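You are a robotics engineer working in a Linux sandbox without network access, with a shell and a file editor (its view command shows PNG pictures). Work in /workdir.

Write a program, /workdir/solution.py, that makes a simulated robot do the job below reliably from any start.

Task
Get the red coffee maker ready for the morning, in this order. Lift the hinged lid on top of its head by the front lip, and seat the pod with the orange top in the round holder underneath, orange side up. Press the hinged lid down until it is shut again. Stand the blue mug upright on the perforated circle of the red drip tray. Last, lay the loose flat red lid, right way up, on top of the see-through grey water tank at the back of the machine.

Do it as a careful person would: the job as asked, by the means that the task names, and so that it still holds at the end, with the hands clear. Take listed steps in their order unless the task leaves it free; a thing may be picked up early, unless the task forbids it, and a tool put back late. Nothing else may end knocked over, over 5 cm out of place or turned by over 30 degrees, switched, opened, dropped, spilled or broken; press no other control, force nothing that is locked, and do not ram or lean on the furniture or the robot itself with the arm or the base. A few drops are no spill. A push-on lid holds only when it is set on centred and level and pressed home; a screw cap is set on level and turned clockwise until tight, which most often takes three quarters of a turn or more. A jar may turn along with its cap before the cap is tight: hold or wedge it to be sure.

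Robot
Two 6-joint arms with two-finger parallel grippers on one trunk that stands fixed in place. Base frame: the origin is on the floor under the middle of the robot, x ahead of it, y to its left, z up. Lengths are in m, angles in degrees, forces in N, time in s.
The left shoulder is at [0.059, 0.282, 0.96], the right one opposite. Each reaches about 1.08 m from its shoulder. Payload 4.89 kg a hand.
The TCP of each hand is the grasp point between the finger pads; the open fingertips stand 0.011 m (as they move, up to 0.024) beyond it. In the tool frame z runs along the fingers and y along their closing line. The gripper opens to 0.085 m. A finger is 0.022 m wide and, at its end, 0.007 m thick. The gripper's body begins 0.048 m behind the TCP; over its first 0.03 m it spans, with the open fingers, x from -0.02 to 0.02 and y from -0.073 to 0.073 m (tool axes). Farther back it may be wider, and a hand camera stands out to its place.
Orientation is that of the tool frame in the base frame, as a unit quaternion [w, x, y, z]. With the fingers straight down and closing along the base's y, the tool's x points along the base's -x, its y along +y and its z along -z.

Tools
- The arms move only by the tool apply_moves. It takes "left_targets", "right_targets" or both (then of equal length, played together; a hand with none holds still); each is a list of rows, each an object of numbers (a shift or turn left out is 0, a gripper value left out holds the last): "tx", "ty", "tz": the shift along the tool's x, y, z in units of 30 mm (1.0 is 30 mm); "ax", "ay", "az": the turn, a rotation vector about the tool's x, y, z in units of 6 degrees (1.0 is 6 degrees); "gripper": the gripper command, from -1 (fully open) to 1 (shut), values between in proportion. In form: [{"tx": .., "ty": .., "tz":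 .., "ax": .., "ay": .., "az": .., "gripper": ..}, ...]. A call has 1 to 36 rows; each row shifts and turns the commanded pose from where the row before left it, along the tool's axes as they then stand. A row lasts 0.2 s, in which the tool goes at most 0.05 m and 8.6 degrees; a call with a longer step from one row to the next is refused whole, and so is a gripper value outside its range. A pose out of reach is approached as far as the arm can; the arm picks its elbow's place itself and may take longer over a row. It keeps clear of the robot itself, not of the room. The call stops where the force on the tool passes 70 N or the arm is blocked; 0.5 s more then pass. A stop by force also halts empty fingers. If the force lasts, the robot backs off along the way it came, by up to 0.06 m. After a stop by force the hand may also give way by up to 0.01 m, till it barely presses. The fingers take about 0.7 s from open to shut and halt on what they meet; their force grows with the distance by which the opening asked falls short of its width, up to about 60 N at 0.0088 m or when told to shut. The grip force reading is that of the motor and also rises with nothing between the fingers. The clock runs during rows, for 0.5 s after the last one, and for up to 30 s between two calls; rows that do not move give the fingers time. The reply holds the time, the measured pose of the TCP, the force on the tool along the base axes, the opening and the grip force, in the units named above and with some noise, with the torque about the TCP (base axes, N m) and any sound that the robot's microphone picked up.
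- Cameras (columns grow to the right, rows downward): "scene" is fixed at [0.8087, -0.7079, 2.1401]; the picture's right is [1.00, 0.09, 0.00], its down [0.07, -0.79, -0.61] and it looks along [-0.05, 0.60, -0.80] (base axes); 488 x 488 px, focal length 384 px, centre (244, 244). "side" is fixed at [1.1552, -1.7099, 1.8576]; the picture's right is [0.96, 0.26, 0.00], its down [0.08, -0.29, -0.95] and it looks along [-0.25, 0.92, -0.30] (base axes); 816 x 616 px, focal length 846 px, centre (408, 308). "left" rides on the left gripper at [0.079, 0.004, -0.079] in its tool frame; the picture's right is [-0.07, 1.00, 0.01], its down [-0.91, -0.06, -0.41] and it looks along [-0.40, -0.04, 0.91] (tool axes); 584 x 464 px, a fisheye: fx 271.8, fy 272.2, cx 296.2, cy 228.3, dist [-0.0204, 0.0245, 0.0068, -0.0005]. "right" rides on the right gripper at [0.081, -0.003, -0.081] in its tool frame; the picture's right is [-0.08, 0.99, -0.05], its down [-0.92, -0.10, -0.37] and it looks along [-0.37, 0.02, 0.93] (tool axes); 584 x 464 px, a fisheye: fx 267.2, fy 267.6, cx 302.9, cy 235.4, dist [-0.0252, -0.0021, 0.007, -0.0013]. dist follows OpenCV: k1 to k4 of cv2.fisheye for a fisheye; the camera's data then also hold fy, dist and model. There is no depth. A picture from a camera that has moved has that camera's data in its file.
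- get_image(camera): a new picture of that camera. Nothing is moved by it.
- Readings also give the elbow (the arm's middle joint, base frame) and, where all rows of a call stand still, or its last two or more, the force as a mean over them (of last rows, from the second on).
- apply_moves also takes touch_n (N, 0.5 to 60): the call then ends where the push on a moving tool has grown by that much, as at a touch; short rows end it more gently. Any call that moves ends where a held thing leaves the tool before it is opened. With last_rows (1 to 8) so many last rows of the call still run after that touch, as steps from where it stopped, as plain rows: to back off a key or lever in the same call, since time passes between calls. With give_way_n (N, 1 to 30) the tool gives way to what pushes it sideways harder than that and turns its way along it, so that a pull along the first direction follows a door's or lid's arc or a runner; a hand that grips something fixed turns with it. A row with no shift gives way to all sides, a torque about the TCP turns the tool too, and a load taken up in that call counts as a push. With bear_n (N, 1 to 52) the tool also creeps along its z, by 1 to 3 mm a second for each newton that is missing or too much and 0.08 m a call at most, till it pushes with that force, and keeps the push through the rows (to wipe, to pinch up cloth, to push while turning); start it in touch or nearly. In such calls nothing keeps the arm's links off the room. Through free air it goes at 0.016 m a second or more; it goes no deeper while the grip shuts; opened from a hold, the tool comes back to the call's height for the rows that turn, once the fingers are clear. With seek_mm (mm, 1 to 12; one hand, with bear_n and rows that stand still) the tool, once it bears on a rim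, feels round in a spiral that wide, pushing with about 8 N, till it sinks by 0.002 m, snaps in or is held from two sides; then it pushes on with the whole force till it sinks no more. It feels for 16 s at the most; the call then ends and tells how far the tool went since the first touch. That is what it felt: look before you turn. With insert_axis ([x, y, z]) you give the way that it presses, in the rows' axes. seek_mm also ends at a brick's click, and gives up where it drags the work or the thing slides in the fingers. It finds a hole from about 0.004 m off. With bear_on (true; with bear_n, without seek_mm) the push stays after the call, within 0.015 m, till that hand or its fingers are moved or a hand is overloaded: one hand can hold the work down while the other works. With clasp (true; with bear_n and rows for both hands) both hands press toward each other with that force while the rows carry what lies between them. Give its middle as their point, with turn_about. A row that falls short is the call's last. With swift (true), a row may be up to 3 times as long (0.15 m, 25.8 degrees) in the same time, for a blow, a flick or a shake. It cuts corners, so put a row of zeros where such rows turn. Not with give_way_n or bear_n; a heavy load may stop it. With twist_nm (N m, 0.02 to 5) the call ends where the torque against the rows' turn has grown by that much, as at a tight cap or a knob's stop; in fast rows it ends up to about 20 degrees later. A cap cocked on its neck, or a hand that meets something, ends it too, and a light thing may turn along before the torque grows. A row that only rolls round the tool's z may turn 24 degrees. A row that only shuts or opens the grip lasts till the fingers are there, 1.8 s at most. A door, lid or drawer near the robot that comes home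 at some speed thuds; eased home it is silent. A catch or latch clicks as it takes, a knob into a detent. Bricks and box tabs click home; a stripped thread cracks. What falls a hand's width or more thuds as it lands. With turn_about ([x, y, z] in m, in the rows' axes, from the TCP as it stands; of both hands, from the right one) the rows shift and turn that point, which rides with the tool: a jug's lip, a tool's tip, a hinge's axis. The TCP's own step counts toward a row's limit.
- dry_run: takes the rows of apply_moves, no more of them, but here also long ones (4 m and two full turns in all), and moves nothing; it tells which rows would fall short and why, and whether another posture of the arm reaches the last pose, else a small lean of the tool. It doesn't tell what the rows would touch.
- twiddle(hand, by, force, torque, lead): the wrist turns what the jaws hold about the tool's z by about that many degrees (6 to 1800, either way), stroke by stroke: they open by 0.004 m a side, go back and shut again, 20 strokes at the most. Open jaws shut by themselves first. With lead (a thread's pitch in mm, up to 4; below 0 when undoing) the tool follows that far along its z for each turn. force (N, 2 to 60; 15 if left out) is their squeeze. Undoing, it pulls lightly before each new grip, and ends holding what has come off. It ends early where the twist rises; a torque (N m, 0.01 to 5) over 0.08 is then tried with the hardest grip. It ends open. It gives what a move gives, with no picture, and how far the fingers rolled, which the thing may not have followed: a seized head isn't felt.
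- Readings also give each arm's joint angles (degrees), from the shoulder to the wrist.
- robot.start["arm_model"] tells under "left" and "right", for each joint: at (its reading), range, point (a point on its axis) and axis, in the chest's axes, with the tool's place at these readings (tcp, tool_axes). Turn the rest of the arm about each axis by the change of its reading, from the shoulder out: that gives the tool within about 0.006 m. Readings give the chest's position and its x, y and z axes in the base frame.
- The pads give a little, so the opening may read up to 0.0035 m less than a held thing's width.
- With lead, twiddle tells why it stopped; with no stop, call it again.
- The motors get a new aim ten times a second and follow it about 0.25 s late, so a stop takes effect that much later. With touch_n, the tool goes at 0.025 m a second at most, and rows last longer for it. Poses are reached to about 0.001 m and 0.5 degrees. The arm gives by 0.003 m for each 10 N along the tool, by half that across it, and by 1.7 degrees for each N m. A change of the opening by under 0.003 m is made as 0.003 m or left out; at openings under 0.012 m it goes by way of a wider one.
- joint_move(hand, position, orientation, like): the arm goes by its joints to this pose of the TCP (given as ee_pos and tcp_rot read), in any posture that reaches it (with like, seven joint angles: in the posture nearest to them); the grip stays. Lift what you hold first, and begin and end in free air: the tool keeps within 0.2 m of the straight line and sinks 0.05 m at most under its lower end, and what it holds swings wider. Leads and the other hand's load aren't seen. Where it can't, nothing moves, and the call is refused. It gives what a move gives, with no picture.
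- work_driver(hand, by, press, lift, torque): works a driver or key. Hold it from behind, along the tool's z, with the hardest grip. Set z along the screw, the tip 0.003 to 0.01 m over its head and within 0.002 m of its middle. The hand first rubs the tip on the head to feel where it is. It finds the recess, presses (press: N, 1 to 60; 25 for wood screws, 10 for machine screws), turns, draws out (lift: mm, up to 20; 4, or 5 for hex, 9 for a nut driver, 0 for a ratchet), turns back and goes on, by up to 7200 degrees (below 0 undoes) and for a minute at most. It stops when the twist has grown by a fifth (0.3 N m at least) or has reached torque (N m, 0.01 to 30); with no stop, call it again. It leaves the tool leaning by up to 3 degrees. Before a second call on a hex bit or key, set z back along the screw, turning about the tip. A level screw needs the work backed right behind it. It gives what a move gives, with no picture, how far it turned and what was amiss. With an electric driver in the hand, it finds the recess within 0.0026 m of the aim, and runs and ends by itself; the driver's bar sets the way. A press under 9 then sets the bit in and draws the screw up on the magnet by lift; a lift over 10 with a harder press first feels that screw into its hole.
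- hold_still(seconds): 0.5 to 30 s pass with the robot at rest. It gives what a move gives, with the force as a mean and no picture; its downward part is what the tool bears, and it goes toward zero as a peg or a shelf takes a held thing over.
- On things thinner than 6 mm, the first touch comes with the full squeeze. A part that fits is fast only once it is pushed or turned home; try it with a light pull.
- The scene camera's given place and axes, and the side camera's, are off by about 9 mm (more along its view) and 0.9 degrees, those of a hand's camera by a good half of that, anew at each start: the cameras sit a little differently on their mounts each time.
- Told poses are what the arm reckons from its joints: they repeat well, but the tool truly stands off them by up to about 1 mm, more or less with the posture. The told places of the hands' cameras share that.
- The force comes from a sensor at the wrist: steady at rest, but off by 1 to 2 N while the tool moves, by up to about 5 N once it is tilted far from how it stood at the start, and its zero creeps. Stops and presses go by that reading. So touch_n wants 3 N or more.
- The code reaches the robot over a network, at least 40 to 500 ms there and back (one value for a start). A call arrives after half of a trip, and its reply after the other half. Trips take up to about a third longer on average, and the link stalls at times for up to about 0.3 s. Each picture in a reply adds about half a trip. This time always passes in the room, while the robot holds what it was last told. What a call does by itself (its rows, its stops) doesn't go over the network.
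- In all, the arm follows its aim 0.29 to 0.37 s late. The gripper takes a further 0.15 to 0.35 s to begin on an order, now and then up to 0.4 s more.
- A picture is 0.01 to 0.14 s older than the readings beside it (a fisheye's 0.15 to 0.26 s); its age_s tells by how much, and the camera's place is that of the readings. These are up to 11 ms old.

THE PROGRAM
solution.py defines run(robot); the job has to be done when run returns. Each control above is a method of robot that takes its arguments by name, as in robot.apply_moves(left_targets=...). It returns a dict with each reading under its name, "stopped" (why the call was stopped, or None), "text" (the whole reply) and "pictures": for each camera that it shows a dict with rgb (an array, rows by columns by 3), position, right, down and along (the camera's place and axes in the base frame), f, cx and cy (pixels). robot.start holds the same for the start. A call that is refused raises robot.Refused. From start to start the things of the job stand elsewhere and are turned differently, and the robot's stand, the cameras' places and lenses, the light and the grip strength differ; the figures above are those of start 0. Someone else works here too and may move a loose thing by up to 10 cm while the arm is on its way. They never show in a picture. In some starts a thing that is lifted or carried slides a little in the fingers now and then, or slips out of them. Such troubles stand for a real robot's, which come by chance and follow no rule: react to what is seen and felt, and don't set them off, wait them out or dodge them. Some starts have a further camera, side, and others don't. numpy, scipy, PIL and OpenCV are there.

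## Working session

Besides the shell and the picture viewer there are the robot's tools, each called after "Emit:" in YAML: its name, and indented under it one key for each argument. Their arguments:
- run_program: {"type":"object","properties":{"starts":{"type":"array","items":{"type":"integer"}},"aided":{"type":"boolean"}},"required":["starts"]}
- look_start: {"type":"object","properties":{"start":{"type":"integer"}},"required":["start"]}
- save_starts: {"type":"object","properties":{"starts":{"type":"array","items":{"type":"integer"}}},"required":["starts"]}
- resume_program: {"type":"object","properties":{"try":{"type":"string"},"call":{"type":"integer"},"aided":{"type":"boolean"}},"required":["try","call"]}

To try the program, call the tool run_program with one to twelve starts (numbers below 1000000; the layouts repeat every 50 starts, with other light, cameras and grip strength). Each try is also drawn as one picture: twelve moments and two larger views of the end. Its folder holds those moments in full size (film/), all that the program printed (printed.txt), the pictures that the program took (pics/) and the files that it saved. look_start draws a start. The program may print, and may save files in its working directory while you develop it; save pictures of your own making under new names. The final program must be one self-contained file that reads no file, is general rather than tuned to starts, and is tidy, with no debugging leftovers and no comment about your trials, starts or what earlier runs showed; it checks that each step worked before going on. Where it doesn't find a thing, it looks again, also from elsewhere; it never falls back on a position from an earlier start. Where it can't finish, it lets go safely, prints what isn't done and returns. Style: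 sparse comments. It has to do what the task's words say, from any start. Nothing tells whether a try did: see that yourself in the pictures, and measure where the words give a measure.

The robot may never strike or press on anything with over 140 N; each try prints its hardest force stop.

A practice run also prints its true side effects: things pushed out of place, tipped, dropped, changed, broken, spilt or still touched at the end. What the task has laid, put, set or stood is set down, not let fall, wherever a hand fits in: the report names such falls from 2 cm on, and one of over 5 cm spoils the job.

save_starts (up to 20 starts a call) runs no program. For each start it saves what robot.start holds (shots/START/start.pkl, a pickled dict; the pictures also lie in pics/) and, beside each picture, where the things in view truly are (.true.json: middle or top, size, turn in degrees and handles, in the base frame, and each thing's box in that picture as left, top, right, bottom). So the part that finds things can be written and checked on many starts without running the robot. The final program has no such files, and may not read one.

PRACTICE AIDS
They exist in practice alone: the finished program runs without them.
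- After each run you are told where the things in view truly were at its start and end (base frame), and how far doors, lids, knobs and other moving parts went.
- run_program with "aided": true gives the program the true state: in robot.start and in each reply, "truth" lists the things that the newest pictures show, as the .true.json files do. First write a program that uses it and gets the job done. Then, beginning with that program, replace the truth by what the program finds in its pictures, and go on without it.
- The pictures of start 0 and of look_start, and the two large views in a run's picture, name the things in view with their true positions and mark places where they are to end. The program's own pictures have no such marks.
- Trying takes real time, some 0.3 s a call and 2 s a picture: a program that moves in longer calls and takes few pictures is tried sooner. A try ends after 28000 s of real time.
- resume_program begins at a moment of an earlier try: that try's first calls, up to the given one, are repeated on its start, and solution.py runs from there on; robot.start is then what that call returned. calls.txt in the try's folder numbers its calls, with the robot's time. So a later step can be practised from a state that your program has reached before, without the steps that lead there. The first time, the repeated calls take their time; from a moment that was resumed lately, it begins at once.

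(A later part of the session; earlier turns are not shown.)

Emit:
run_program:
  starts: [15,33,17,19,32,35,36,37,38,39]
  aided: true

```text
start 15: the program ran to its end; ended at 342 s after 172 calls; force stops 0; side effects: none; picture: runs/035_start15/film.png
truly, at the start (base frame, m): coffee maker lid middle [0.776, -0.358, 1.308], turned to -0.0 degrees (shut 0.0, open 80.0); mild coffee pod middle [0.563, -0.539, 1.003], turned -7.0 degrees; pod holder top [0.759, -0.365, 1.243], turned -69.0 degrees; mug middle [0.311, -0.646, 1.034], turned 135.0 degrees; drip tray top [0.735, -0.379, 1.018], turned -85.0 degrees; water tank lid middle [0.515, -0.668, 0.991], turned -69.0 degrees; coffee maker water tank middle [0.938, -0.318, 1.148], turned 111.0 degrees
truly, at the end (base frame, m): coffee maker lid middle [0.776, -0.356, 1.308], turned to 0.3 degrees (shut 0.0, open 80.0); mild coffee pod middle [0.759, -0.362, 1.266], turned -23.0 degrees; mug middle [0.727, -0.397, 1.073], turned -114.0 degrees; drip tray top [0.735, -0.379, 1.018], turned -85.0 degrees; water tank lid middle [0.937, -0.318, 1.263], turned -69.0 degrees; coffee maker water tank middle [0.938, -0.318, 1.148], turned 111.0 degrees
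truly, parts that move: coffee maker lid turns from 0 (shut) to 80 (open) degrees: -0 at the start, -0 to 75.5 on the way, 0.3 at the end; eight ounce brew button slides from 0 (shut) to 2 (open) mm: -0 at the start, -0 to -0 on the way, -0 at the end; six ounce brew button slides from 0 (shut) to 2 (open) mm: -0 at the start, -0 to -0 on the way, -0 at the end; tap spout turns from 0 (shut) to -60 (open) degrees: 0 at the start, 0 to 0 on the way, 0 at the end; tap lever turns from 0 (shut) to 55 (open) degrees: 0 at the start, 0 to 0 on the way, 0 at the end; coffee maker power button slides from 0 (shut) to 2 (open) mm: -0 at the start, -0 to -0 on the way, -0 at the end; drying rack link turns from 0 (shut) to 85 (open) degrees: -0 at the start, -0 to -0 on the way, -0 at the end; drying rack link turns from 0 (shut) to 85 (open) degrees: 0 at the start, 0 to 0 on the way, 0 at the end
The coffee maker is ready.

start 33: the program ran to its end; ended at 375 s after 192 calls; force stops 0; side effects: none; picture: runs/035_start33/film.png
truly, at the start (base frame, m): coffee maker lid middle [0.826, 0.212, 1.309], turned to -0.0 degrees (shut 0.0, open 80.0); mild coffee pod middle [0.711, -0.127, 1.001], turned -155.0 degrees; mug middle [0.576, -0.107, 1.028], turned -169.0 degrees; drip tray top [0.806, 0.162, 1.013], turned -15.0 degrees; water tank lid middle [0.851, -0.178, 0.99], turned -21.0 degrees; coffee maker water tank middle [0.919, 0.351, 1.147], turned 154.0 degrees; pod coffee maker middle [0.876, 0.264, 1.131], turned -26.0 degrees; coffee maker drip tray middle [0.827, 0.154, 0.996], turned -15.0 degrees; eight ounce brew button middle [0.909, 0.2, 1.146], slid to -0.0 (shut 0.0, open 0.002); six ounce brew button middle [0.909,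 0.2, 1.111], slid to -0.0 (shut 0.0, open 0.002); coffee maker power button middle [0.909, 0.2, 1.073], slid to -0.0 (shut 0.0, open 0.002)
truly, at the end (base frame, m): coffee maker lid middle [0.825, 0.213, 1.309], turned to 0.3 degrees (shut 0.0, open 80.0); mild coffee pod middle [0.816, 0.196, 1.266], turned -77.0 degrees; pod holder top [0.817, 0.197, 1.243], turned -27.0 degrees; mug middle [0.792, 0.154, 1.064], turned -151.0 degrees; drip tray top [0.806, 0.162, 1.013], turned -15.0 degrees; water tank lid middle [0.921, 0.352, 1.263], turned -26.0 degrees; coffee maker water tank middle [0.919, 0.352, 1.147], turned 153.0 degrees
truly, parts that move: coffee maker lid turns from 0 (shut) to 80 (open) degrees: -0 at the start, -0 to 76.4 on the way, 0.3 at the end; eight ounce brew button slides from 0 (shut) to 2 (open) mm: -0 at the start, -0 to -0 on the way, -0 at the end; six ounce brew button slides from 0 (shut) to 2 (open) mm: -0 at the start, -0 to -0 on the way, -0 at the end; coffee maker power button slides from 0 (shut) to 2 (open) mm: -0 at the start, -0 to -0 on the way, -0 at the end; tap lever turns from 0 (shut) to 55 (open) degrees: 0 at the start, 0 to 0 on the way, 0 at the end; tap spout turns from 0 (shut) to -60 (open) degrees: 0 at the start, 0 to 0 on the way, 0 at the end
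The coffee maker is ready.

start 17: the program ran to its end; ended at 402 s after 194 calls; force stops 0; side effects: none; picture: runs/035_start17/film.png
truly, at the start (base frame, m): coffee maker lid middle [0.795, 0.28, 1.236], turned to -0.0 degrees (shut 0.0, open 80.0); mild coffee pod middle [0.672, -0.058, 0.959], turned 154.0 degrees; mug middle [0.7, -0.237, 0.986], turned 104.0 degrees; drip tray top [0.764, 0.225, 0.973], turned -10.0 degrees; water tank lid middle [0.809, -0.081, 0.948], turned -7.0 degrees; coffee maker water tank middle [0.876, 0.408, 1.091], turned 155.0 degrees
truly, at the end (base frame, m): coffee maker lid middle [0.794, 0.281, 1.236], turned to 0.2 degrees (shut 0.0, open 80.0); mild coffee pod middle [0.785, 0.267, 1.198], turned 154.0 degrees; pod holder top [0.787, 0.267, 1.177], turned -26.0 degrees; mug middle [0.751, 0.237, 1.022], turned 139.0 degrees; drip tray top [0.764, 0.225, 0.973], turned -10.0 degrees; water tank lid middle [0.876, 0.407, 1.195], turned -25.0 degrees; coffee maker water tank middle [0.876, 0.408, 1.091], turned 154.0 degrees
truly, parts that move: coffee maker lid turns from 0 (shut) to 80 (open) degrees: -0 at the start, -0 to 76.3 on the way, 0.2 at the end; eight ounce brew button slides from 0 (shut) to 2 (open) mm: -0 at the start, -0 to -0 on the way, -0 at the end; six ounce brew button slides from 0 (shut) to 2 (open) mm: -0 at the start, -0 to -0 on the way, -0 at the end; coffee maker power button slides from 0 (shut) to 2 (open) mm: -0 at the start, -0 to -0 on the way, -0 at the end; tap lever turns from 0 (shut) to 55 (open) degrees: 0 at the start, 0 to 0 on the way, 0 at the end; tap spout turns from 0 (shut) to -60 (open) degrees: 0 at the start, 0 to 0 on the way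, 0 at the end; drying rack link turns from 0 (shut) to 85 (open) degrees: -0 at the start, -0 to -0 on the way, -0 at the end; drying rack link turns from 0 (shut) to 85 (open) degrees: -0 at the start, -0 to -0 on the way, -0 at the end
The coffee maker is ready.

start 19: the program ran to its end; ended at 348 s after 178 calls; force stops 0; side effects: none; picture: runs/035_start19/film.png
truly, at the start (base frame, m): coffee maker lid middle [0.847, 0.283, 1.271], turned to -0.0 degrees (shut 0.0, open 80.0); mild coffee pod middle [0.686, 0.033, 0.969], turned 116.0 degrees; mug middle [0.661, -0.372, 0.994], turned 7.0 degrees; drip tray top [0.83, 0.235, 0.981], turned -19.0 degrees; water tank lid middle [0.896, -0.048, 0.957], turned 149.0 degrees; coffee maker water tank middle [0.933, 0.423, 1.112], turned 156.0 degrees
truly, at the end (base frame, m): coffee maker lid middle [0.846, 0.284, 1.271], turned to 0.2 degrees (shut 0.0, open 80.0); mild coffee pod middle [0.837, 0.267, 1.23], turned 128.0 degrees; pod holder top [0.839, 0.267, 1.207], turned -24.0 degrees; mug middle [0.846, 0.229, 1.03], turned -17.0 degrees; drip tray top [0.83, 0.235, 0.981], turned -19.0 degrees; water tank lid middle [0.932, 0.422, 1.227], turned 156.0 degrees; coffee maker water tank middle [0.934, 0.424, 1.112], turned 156.0 degrees
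truly, parts that move: coffee maker lid turns from 0 (shut) to 80 (open) degrees: -0 at the start, -0 to 76.6 on the way, 0.2 at the end; eight ounce brew button slides from 0 (shut) to 2 (open) mm: -0 at the start, -0 to -0 on the way, -0 at the end; six ounce brew button slides from 0 (shut) to 2 (open) mm: -0 at the start, -0 to -0 on the way, -0 at the end; coffee maker power button slides from 0 (shut) to 2 (open) mm: -0 at the start, -0 to -0 on the way, -0 at the end; tap lever turns from 0 (shut) to 55 (open) degrees: 0 at the start, 0 to 0 on the way, 0 at the end; tap spout turns from 0 (shut) to -60 (open) degrees: 0 at the start, 0 to 0 on the way, 0 at the end; drying rack link turns from 0 (shut) to 85 (open) degrees: 0 at the start, 0 to 0 on the way, 0 at the end; drying rack link turns from 0 (shut) to 85 (open) degrees: -0 at the start, -0 to -0 on the way, -0 at the end
The coffee maker is ready.

start 32: the program ran to its end; ended at 363 s after 171 calls; force stops 0; side effects: none; picture: runs/035_start32/film.png
truly, at the start (base frame, m): coffee maker lid middle [0.887, 0.194, 1.195], turned to -0.0 degrees (shut 0.0, open 80.0); mild coffee pod middle [0.722, -0.045, 0.924], turned -148.0 degrees; pod holder top [0.88, 0.179, 1.137], turned -25.0 degrees; mug middle [0.741, -0.231, 0.95], turned -135.0 degrees; drip tray top [0.864, 0.146, 0.937], turned -44.0 degrees; water tank lid middle [0.914, -0.148, 0.913], turned 103.0 degrees; coffee maker water tank middle [0.967, 0.318, 1.053], turned 155.0 degrees
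truly, at the end (base frame, m): coffee maker lid middle [0.887, 0.194, 1.195], turned to 0.2 degrees (shut 0.0, open 80.0); mild coffee pod middle [0.88, 0.178, 1.158], turned -147.0 degrees; pod holder top [0.88, 0.179, 1.137], turned -25.0 degrees; mug middle [0.857, 0.134, 0.985], turned -120.0 degrees; drip tray top [0.864, 0.146, 0.937], turned -44.0 degrees; water tank lid middle [0.969, 0.318, 1.155], turned 155.0 degrees; coffee maker water tank middle [0.967, 0.318, 1.053], turned 155.0 degrees
truly, parts that move: coffee maker lid turns from 0 (shut) to 80 (open) degrees: -0 at the start, -0 to 76.7 on the way, 0.2 at the end; eight ounce brew button slides from 0 (shut) to 2 (open) mm: -0 at the start, -0 to -0 on the way, -0 at the end; six ounce brew button slides from 0 (shut) to 2 (open) mm: -0 at the start, -0 to -0 on the way, -0 at the end; coffee maker power button slides from 0 (shut) to 2 (open) mm: -0 at the start, -0 to -0 on the way, -0 at the end; tap lever turns from 0 (shut) to 55 (open) degrees: 0 at the start, 0 to 0 on the way, 0 at the end; tap spout turns from 0 (shut) to -60 (open) degrees: 0 at the start, 0 to 0 on the way, 0 at the end; drying rack link turns from 0 (shut) to 85 (open) degrees: -0 at the start, -0 to -0 on the way, -0 at the end; drying rack link turns from 0 (shut) to 85 (open) degrees: -0 at the start, -0 to -0 on the way, -0 at the end
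The coffee maker is ready.

start 35: the program ran to its end; ended at 341 s after 173 calls; force stops 0; side effects: none; picture: runs/035_start35/film.png
truly, at the start (base frame, m): coffee maker lid middle [0.893, 0.122, 1.146], turned to -0.0 degrees (shut 0.0, open 80.0); mild coffee pod middle [0.751, -0.092, 0.868], turned 170.0 degrees; pod holder top [0.885, 0.109, 1.087], turned -32.0 degrees; mug middle [0.645, -0.342, 0.89], turned -131.0 degrees; drip tray top [0.865, 0.076, 0.878], turned -21.0 degrees; water tank lid middle [0.893, -0.201, 0.857], turned -150.0 degrees; coffee maker water tank middle [0.989, 0.24, 1.0], turned 148.0 degrees
truly, at the end (base frame, m): coffee maker lid middle [0.893, 0.122, 1.146], turned to 0.3 degrees (shut 0.0, open 80.0); mild coffee pod middle [0.886, 0.109, 1.108], turned -174.0 degrees; pod holder top [0.885, 0.108, 1.087], turned -32.0 degrees; mug middle [0.857, 0.065, 0.923], turned -127.0 degrees; drip tray top [0.865, 0.076, 0.878], turned -21.0 degrees; water tank lid middle [0.99, 0.24, 1.105], turned -32.0 degrees; coffee maker water tank middle [0.989, 0.24, 1.0], turned 148.0 degrees
truly, parts that move: coffee maker lid turns from 0 (shut) to 80 (open) degrees: -0 at the start, -0 to 76.8 on the way, 0.3 at the end; eight ounce brew button slides from 0 (shut) to 2 (open) mm: -0 at the start, -0 to -0 on the way, -0 at the end; six ounce brew button slides from 0 (shut) to 2 (open) mm: -0 at the start, -0 to -0 on the way, -0 at the end; coffee maker power button slides from 0 (shut) to 2 (open) mm: -0 at the start, -0 to -0 on the way, -0 at the end; tap lever turns from 0 (shut) to 55 (open) degrees: 0 at the start, 0 to 0 on the way, 0 at the end; tap spout turns from 0 (shut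) to -60 (open) degrees: 0 at the start, 0 to 0 on the way, 0 at the end; drying rack link turns from 0 (shut) to 85 (open) degrees: -0 at the start, -0 to -0 on the way, -0 at the end; drying rack link turns from 0 (shut) to 85 (open) degrees: -0 at the start, -0 to -0 on the way, -0 at the end
The coffee maker is ready.

start 36: the program ran to its end; ended at 336 s after 171 calls; force stops 0; side effects: none; picture: runs/035_start36/film.png
truly, at the start (base frame, m): coffee maker lid middle [0.869, 0.186, 1.116], turned to -0.0 degrees (shut 0.0, open 80.0); mild coffee pod middle [0.771, -0.045, 0.847], turned -139.0 degrees; pod holder top [0.862, 0.172, 1.059], turned -29.0 degrees; mug middle [0.65, -0.309, 0.87], turned -84.0 degrees; drip tray top [0.839, 0.138, 0.858], turned -18.0 degrees; water tank lid middle [0.878, -0.106, 0.837], turned 56.0 degrees; coffee maker water tank middle [0.956, 0.304, 0.975], turned 151.0 degrees
truly, at the end (base frame, m): coffee maker lid middle [0.868, 0.187, 1.116], turned to 0.3 degrees (shut 0.0, open 80.0); mild coffee pod middle [0.861, 0.172, 1.079], turned -134.0 degrees; pod holder top [0.86, 0.173, 1.059], turned -29.0 degrees; mug middle [0.842, 0.124, 0.902], turned -85.0 degrees; drip tray top [0.839, 0.138, 0.858], turned -18.0 degrees; water tank lid middle [0.957, 0.304, 1.076], turned 151.0 degrees; coffee maker water tank middle [0.956, 0.304, 0.975], turned 151.0 degrees
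truly, parts that move: coffee maker lid turns from 0 (shut) to 80 (open) degrees: -0 at the start, -0 to 76.7 on the way, 0.3 at the end; eight ounce brew button slides from 0 (shut) to 2 (open) mm: -0 at the start, -0 to -0 on the way, -0 at the end; six ounce brew button slides from 0 (shut) to 2 (open) mm: -0 at the start, -0 to -0 on the way, -0 at the end; coffee maker power button slides from 0 (shut) to 2 (open) mm: -0 at the start, -0 to -0 on the way, -0 at the end; tap lever turns from 0 (shut) to 55 (open) degrees: 0 at the start, 0 to 0 on the way, 0 at the end; tap spout turns from 0 (shut) to -60 (open) degrees: 0 at the start, 0 to 0 on the way, 0 at the end; drying rack link turns from 0 (shut) to 85 (open) degrees: 0 at the start, 0 to 0 on the way, -0 at the end; drying rack link turns from 0 (shut) to 85 (open) degrees: -0 at the start, -0 to -0 on the way, -0 at the end
The coffee maker is ready.

start 37: the program ran to its end; ended at 340 s after 172 calls; force stops 0; side effects: none; picture: runs/035_start37/film.png
truly, at the start (base frame, m): coffee maker lid middle [0.836, 0.145, 1.298], turned to -0.0 degrees (shut 0.0, open 80.0); mild coffee pod middle [0.689, -0.085, 0.995], turned -50.0 degrees; pod holder top [0.828, 0.13, 1.234], turned -29.0 degrees; mug middle [0.609, -0.234, 1.021], turned -100.0 degrees; drip tray top [0.816, 0.108, 1.011], turned -42.0 degrees; water tank lid middle [0.822, -0.181, 0.984], turned -139.0 degrees; coffee maker water tank middle [0.935, 0.278, 1.139], turned 151.0 degrees; pod coffee maker middle [0.888, 0.194, 1.123], turned -29.0 degrees; coffee maker drip tray middle [0.829, 0.093, 0.992], turned -42.0 degrees; eight ounce brew button middle [0.917, 0.129, 1.138], slid to -0.0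 (shut 0.0, open 0.002)
truly, at the end (base frame, m): coffee maker lid middle [0.836, 0.145, 1.299], turned to 0.3 degrees (shut 0.0, open 80.0); mild coffee pod middle [0.826, 0.131, 1.257], turned -42.0 degrees; pod holder top [0.828, 0.13, 1.234], turned -29.0 degrees; mug middle [0.816, 0.091, 1.061], turned -94.0 degrees; drip tray top [0.816, 0.108, 1.011], turned -42.0 degrees; water tank lid middle [0.935, 0.276, 1.254], turned -29.0 degrees; coffee maker water tank middle [0.935, 0.278, 1.139], turned 151.0 degrees
truly, parts that move: coffee maker lid turns from 0 (shut) to 80 (open) degrees: -0 at the start, -0 to 76.3 on the way, 0.3 at the end; eight ounce brew button slides from 0 (shut) to 2 (open) mm: -0 at the start, -0 to -0 on the way, -0 at the end; six ounce brew button slides from 0 (shut) to 2 (open) mm: -0 at the start, -0 to -0 on the way, -0 at the end; coffee maker power button slides from 0 (shut) to 2 (open) mm: -0 at the start, -0 to -0 on the way, -0 at the end; tap lever turns from 0 (shut) to 55 (open) degrees: 0 at the start, 0 to 0 on the way, 0 at the end; tap spout turns from 0 (shut) to -60 (open) degrees: 0 at the start, 0 to 0 on the way, 0 at the end
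The coffee maker is ready.

start 38: the program ran to its end; ended at 338 s after 157 calls; force stops 0; side effects: none; picture: runs/035_start38/film.png
truly, at the start (base frame, m): coffee maker lid middle [0.844, 0.172, 1.105], turned to -0.0 degrees (shut 0.0, open 80.0); mild coffee pod middle [0.669, -0.029, 0.831], turned 150.0 degrees; pod holder top [0.837, 0.157, 1.046], turned -28.0 degrees; mug middle [0.679, -0.288, 0.853], turned 49.0 degrees; drip tray top [0.815, 0.124, 0.841], turned -20.0 degrees; water tank lid middle [0.867, -0.116, 0.821], turned 100.0 degrees; coffee maker water tank middle [0.931, 0.293, 0.961], turned 152.0 degrees
truly, at the end (base frame, m): coffee maker lid middle [0.843, 0.172, 1.105], turned to 0.2 degrees (shut 0.0, open 80.0); mild coffee pod middle [0.834, 0.157, 1.067], turned 144.0 degrees; pod holder top [0.835, 0.158, 1.046], turned -28.0 degrees; mug middle [0.821, 0.101, 0.884], turned -85.0 degrees; drip tray top [0.815, 0.124, 0.841], turned -20.0 degrees; water tank lid middle [0.93, 0.293, 1.064], turned 152.0 degrees; coffee maker water tank middle [0.931, 0.293, 0.961], turned 152.0 degrees
truly, parts that move: coffee maker lid turns from 0 (shut) to 80 (open) degrees: -0 at the start, -0 to 76.6 on the way, 0.2 at the end; eight ounce brew button slides from 0 (shut) to 2 (open) mm: -0 at the start, -0 to -0 on the way, -0 at the end; six ounce brew button slides from 0 (shut) to 2 (open) mm: -0 at the start, -0 to -0 on the way, -0 at the end; coffee maker power button slides from 0 (shut) to 2 (open) mm: -0 at the start, -0 to -0 on the way, -0 at the end; tap lever turns from 0 (shut) to 55 (open) degrees: 0 at the start, 0 to 0 on the way, 0 at the end; tap spout turns from 0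 (shut) to -60 (open) degrees: 0 at the start, 0 to 0 on the way, 0 at the end; drying rack link turns from 0 (shut) to 85 (open) degrees: 0 at the start, 0 to 0 on the way, 0 at the end; drying rack link turns from 0 (shut) to 85 (open) degrees: 0 at the start, 0 to 0 on the way, 0 at the end
The coffee maker is ready.

start 39: the program ran to its end; ended at 340 s after 184 calls; force stops 0; side effects: none; picture: runs/035_start39/film.png
truly, at the start (base frame, m): coffee maker lid middle [0.843, 0.26, 1.274], turned to -0.0 degrees (shut 0.0, open 80.0); mild coffee pod middle [0.709, -0.006, 0.967], turned 29.0 degrees; pod holder top [0.836, 0.243, 1.209], turned -23.0 degrees; mug middle [0.732, -0.416, 0.993], turned 71.0 degrees; drip tray top [0.807, 0.205, 0.979], turned -8.0 degrees; water tank lid middle [0.889, -0.053, 0.955], turned -134.0 degrees; coffee maker water tank middle [0.928, 0.404, 1.113], turned 157.0 degrees
truly, at the end (base frame, m): coffee maker lid middle [0.841, 0.26, 1.274], turned to 0.3 degrees (shut 0.0, open 80.0); mild coffee pod middle [0.835, 0.244, 1.232], turned 32.0 degrees; pod holder top [0.834, 0.244, 1.209], turned -24.0 degrees; mug middle [0.788, 0.202, 1.029], turned -168.0 degrees; drip tray top [0.807, 0.205, 0.979], turned -8.0 degrees; water tank lid middle [0.928, 0.402, 1.229], turned -24.0 degrees; coffee maker water tank middle [0.928, 0.403, 1.113], turned 156.0 degrees
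truly, parts that move: coffee maker lid turns from 0 (shut) to 80 (open) degrees: -0 at the start, -0 to 76.7 on the way, 0.3 at the end; eight ounce brew button slides from 0 (shut) to 2 (open) mm: -0 at the start, -0 to -0 on the way, -0 at the end; six ounce brew button slides from 0 (shut) to 2 (open) mm: -0 at the start, -0 to -0 on the way, -0 at the end; coffee maker power button slides from 0 (shut) to 2 (open) mm: -0 at the start, -0 to -0 on the way, -0 at the end; tap lever turns from 0 (shut) to 55 (open) degrees: 0 at the start, 0 to 0 on the way, 0 at the end; tap spout turns from 0 (shut) to -60 (open) degrees: 0 at the start, 0 to 0 on the way, 0 at the end; drying rack link turns from 0 (shut) to 85 (open) degrees: -0 at the start, -0 to -0 on the way, -0 at the end; drying rack link turns from 0 (shut) to 85 (open) degrees: -0 at the start, -0 to -0 on the way, -0 at the end
The coffee maker is ready.
```

```bash
cd /workdir/dev; python3 brief.py 035; df -h /workdir | tail -1
```

```text
15: S0.71[-1.5 -0.7 0.3] |pod 2.4 R 25.0 I0.77[0.5 -0. -0.2] 1.6/0 P9.3 |mug 1.5 R via 20.0 |mug 0.9 R 55.0 I0.65[0.4 0.9 0.7] 0.2/0 |lid 6.3 R 37.0 I0.72[-0.5 -0.2 1.1] 0.1/0 [172 p69] FINAL lid 0.3 mug 2.3/0 tank 1.0/0 yaw -0.5
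17: S0.59[0.3 -0.3 0.9] |pod 2.1 L 25.0 I0.83[-2.8 1.8 -0.8] 1.3/0 P22.9 |mug 0.9 L 55.0 [103 p37] TROUBLE the mug is no longer where it was |mug 2.8 L 65.0 slid5 I0.65[-1.1 2. 1.1] 0.4/0 |lid 3.0 L 24.0 slid6 [157 p62] PUT DOWN [158 p62] STOP the held thing left the tool slid49 [162 p63] TROUBLE the tank lid is not in the hand |lid 1.5 L 24.0 I0.89[-0.3 -0.3 0.3] 0.4/0 [194 p77] FINAL lid 0.2 mug 0.6/0 tank 1.0/0 yaw -0.5
19: S0.64[0.1 -0.1 0.] |pod 2.8 L 35.0 I0.83[-7.4 -1.9 1.7] 0.7/0 |pod 2.6 L 35.0 [64 p25] TROUBLE the fingers did not get round the pod I0.91[-6.3 -1.3 1.] 0.9/0 P2.5 |mug 5.4 R 42.0 I0.57[-2.5 -2.7 1.6] 1.0/0 |lid 1.1 R via 24.0 |lid 1.6 L 37.0 I0.89[-0.1 -0.3 1.1] 0.4/0 [178 p71] FINAL lid 0.2 mug 3.1/0 tank 2.8/0 yaw -0.2
32: S0.57[-0.5 0.3 -1.7] |pod 2.5 L 35.0 I0.63[-1.4 -1.2 -0.3] 2.6/0 P2.5 |mug 1.1 R 55.0 I0.58[-0.2 1.2 4.2] 0.2/0 |lid 3.0 R via 12.0 |lid 1.4 L 33.0 I0.92[1. -0.5 1.8] 0.4/0 [171 p68] FINAL lid 0.2 mug 4.1/0 tank 2.0/0 yaw -0.2
33: S0.61[0.6 0.3 0.9] |pod 0.7 R via 15.0 |pod 3.0 L 35.0 I0.86[-6.2 -0.7 0.7] 0.2/0 P6.6 |mug 1.5 L 45.0 I0.61[0.2 1.1 1.4] 0.2/0 |lid 0.9 R via 12.0 |lid 1.6 L 40.0 I0.84[0.7 -1.2 1.4] 0.8/0 [192 p74] FINAL lid 0.3 mug 3.9/0 tank 2.0/0 yaw 0.0
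35: S0.56[0.9 0.3 0.1] |pod 2.9 L 35.0 I0.60[0.9 -0.9 -0.3] 2.4/0 P3.9 |mug 1.1 R 55.0 I0.56[0.4 0.7 1.6] 0.3/0 |lid 0.6 R via 0.0 |lid 1.5 L 37.0 I0.91[0.1 -0.5 1.2] 1.1/0 [173 p69] FINAL lid 0.3 mug 4.9/0 tank 1.0/0 yaw -0.1
36: S0.65[-0.1 0.3 0.5] |pod 2.1 L 25.0 I0.75[1.1 0.4 -0.4] 2.1/0 P7.7 |mug 1.1 R 55.0 I0.66[0.3 0.6 2.] 0.2/0 |lid 0.6 R via 0.0 |lid 1.1 L 24.0 I0.84[0.6 0.3 1.4] 0.7/0 [171 p67] FINAL lid 0.3 mug 4.2/0 tank 1.0/0 yaw -0.9
37: S0.65[0. -0.8 0.6] |pod 3.1 L 45.0 I0.63[-1. 0.5 -0.7] 2.2/0 P0.1 |mug 1.1 R 55.0 I0.68[-0.5 0.8 3.8] 0.4/0 |lid 0.5 R via 0.0 |lid 1.6 L 43.0 I0.89[-0.3 -1.3 1.8] 0.8/0 [172 p68] FINAL lid 0.3 mug 2.8/0 tank 2.0/0 yaw -0.0
38: S0.58[-0.6 0.9 0.4] |pod 2.1 L 25.0 I0.73[-2. -0.7 -0.5] 2.0/0 P16. |mug 3.1 R 45.0 I0.61[4.2 -6.6 3.3] 0.6/0 |lid 3.9 L 43.0 I0.91[-0.6 -0.9 1.] 0.6/0 [157 p61] FINAL lid 0.2 mug 6.7/0 tank 1.0/0 yaw -0.2
39: S0.58[0.5 -1.5 0.2] |pod 2.7 L 35.0 I0.85[-3.7 0. 1.4] 0.5/0 P12.2 |mug 3.2 R 45.0 I0.56[1.1 1.5 1.9] 0.3/0 |lid 1.3 R via 24.0 |lid 1.5 L 37.0 I0.87[-0.1 -0.5 1.6] 0.5/0 [184 p72] FINAL lid 0.3 mug 1.6/0 tank 1.0/0 yaw -0.6
/dev/vda        252G  7.2G   74G   9% /
```

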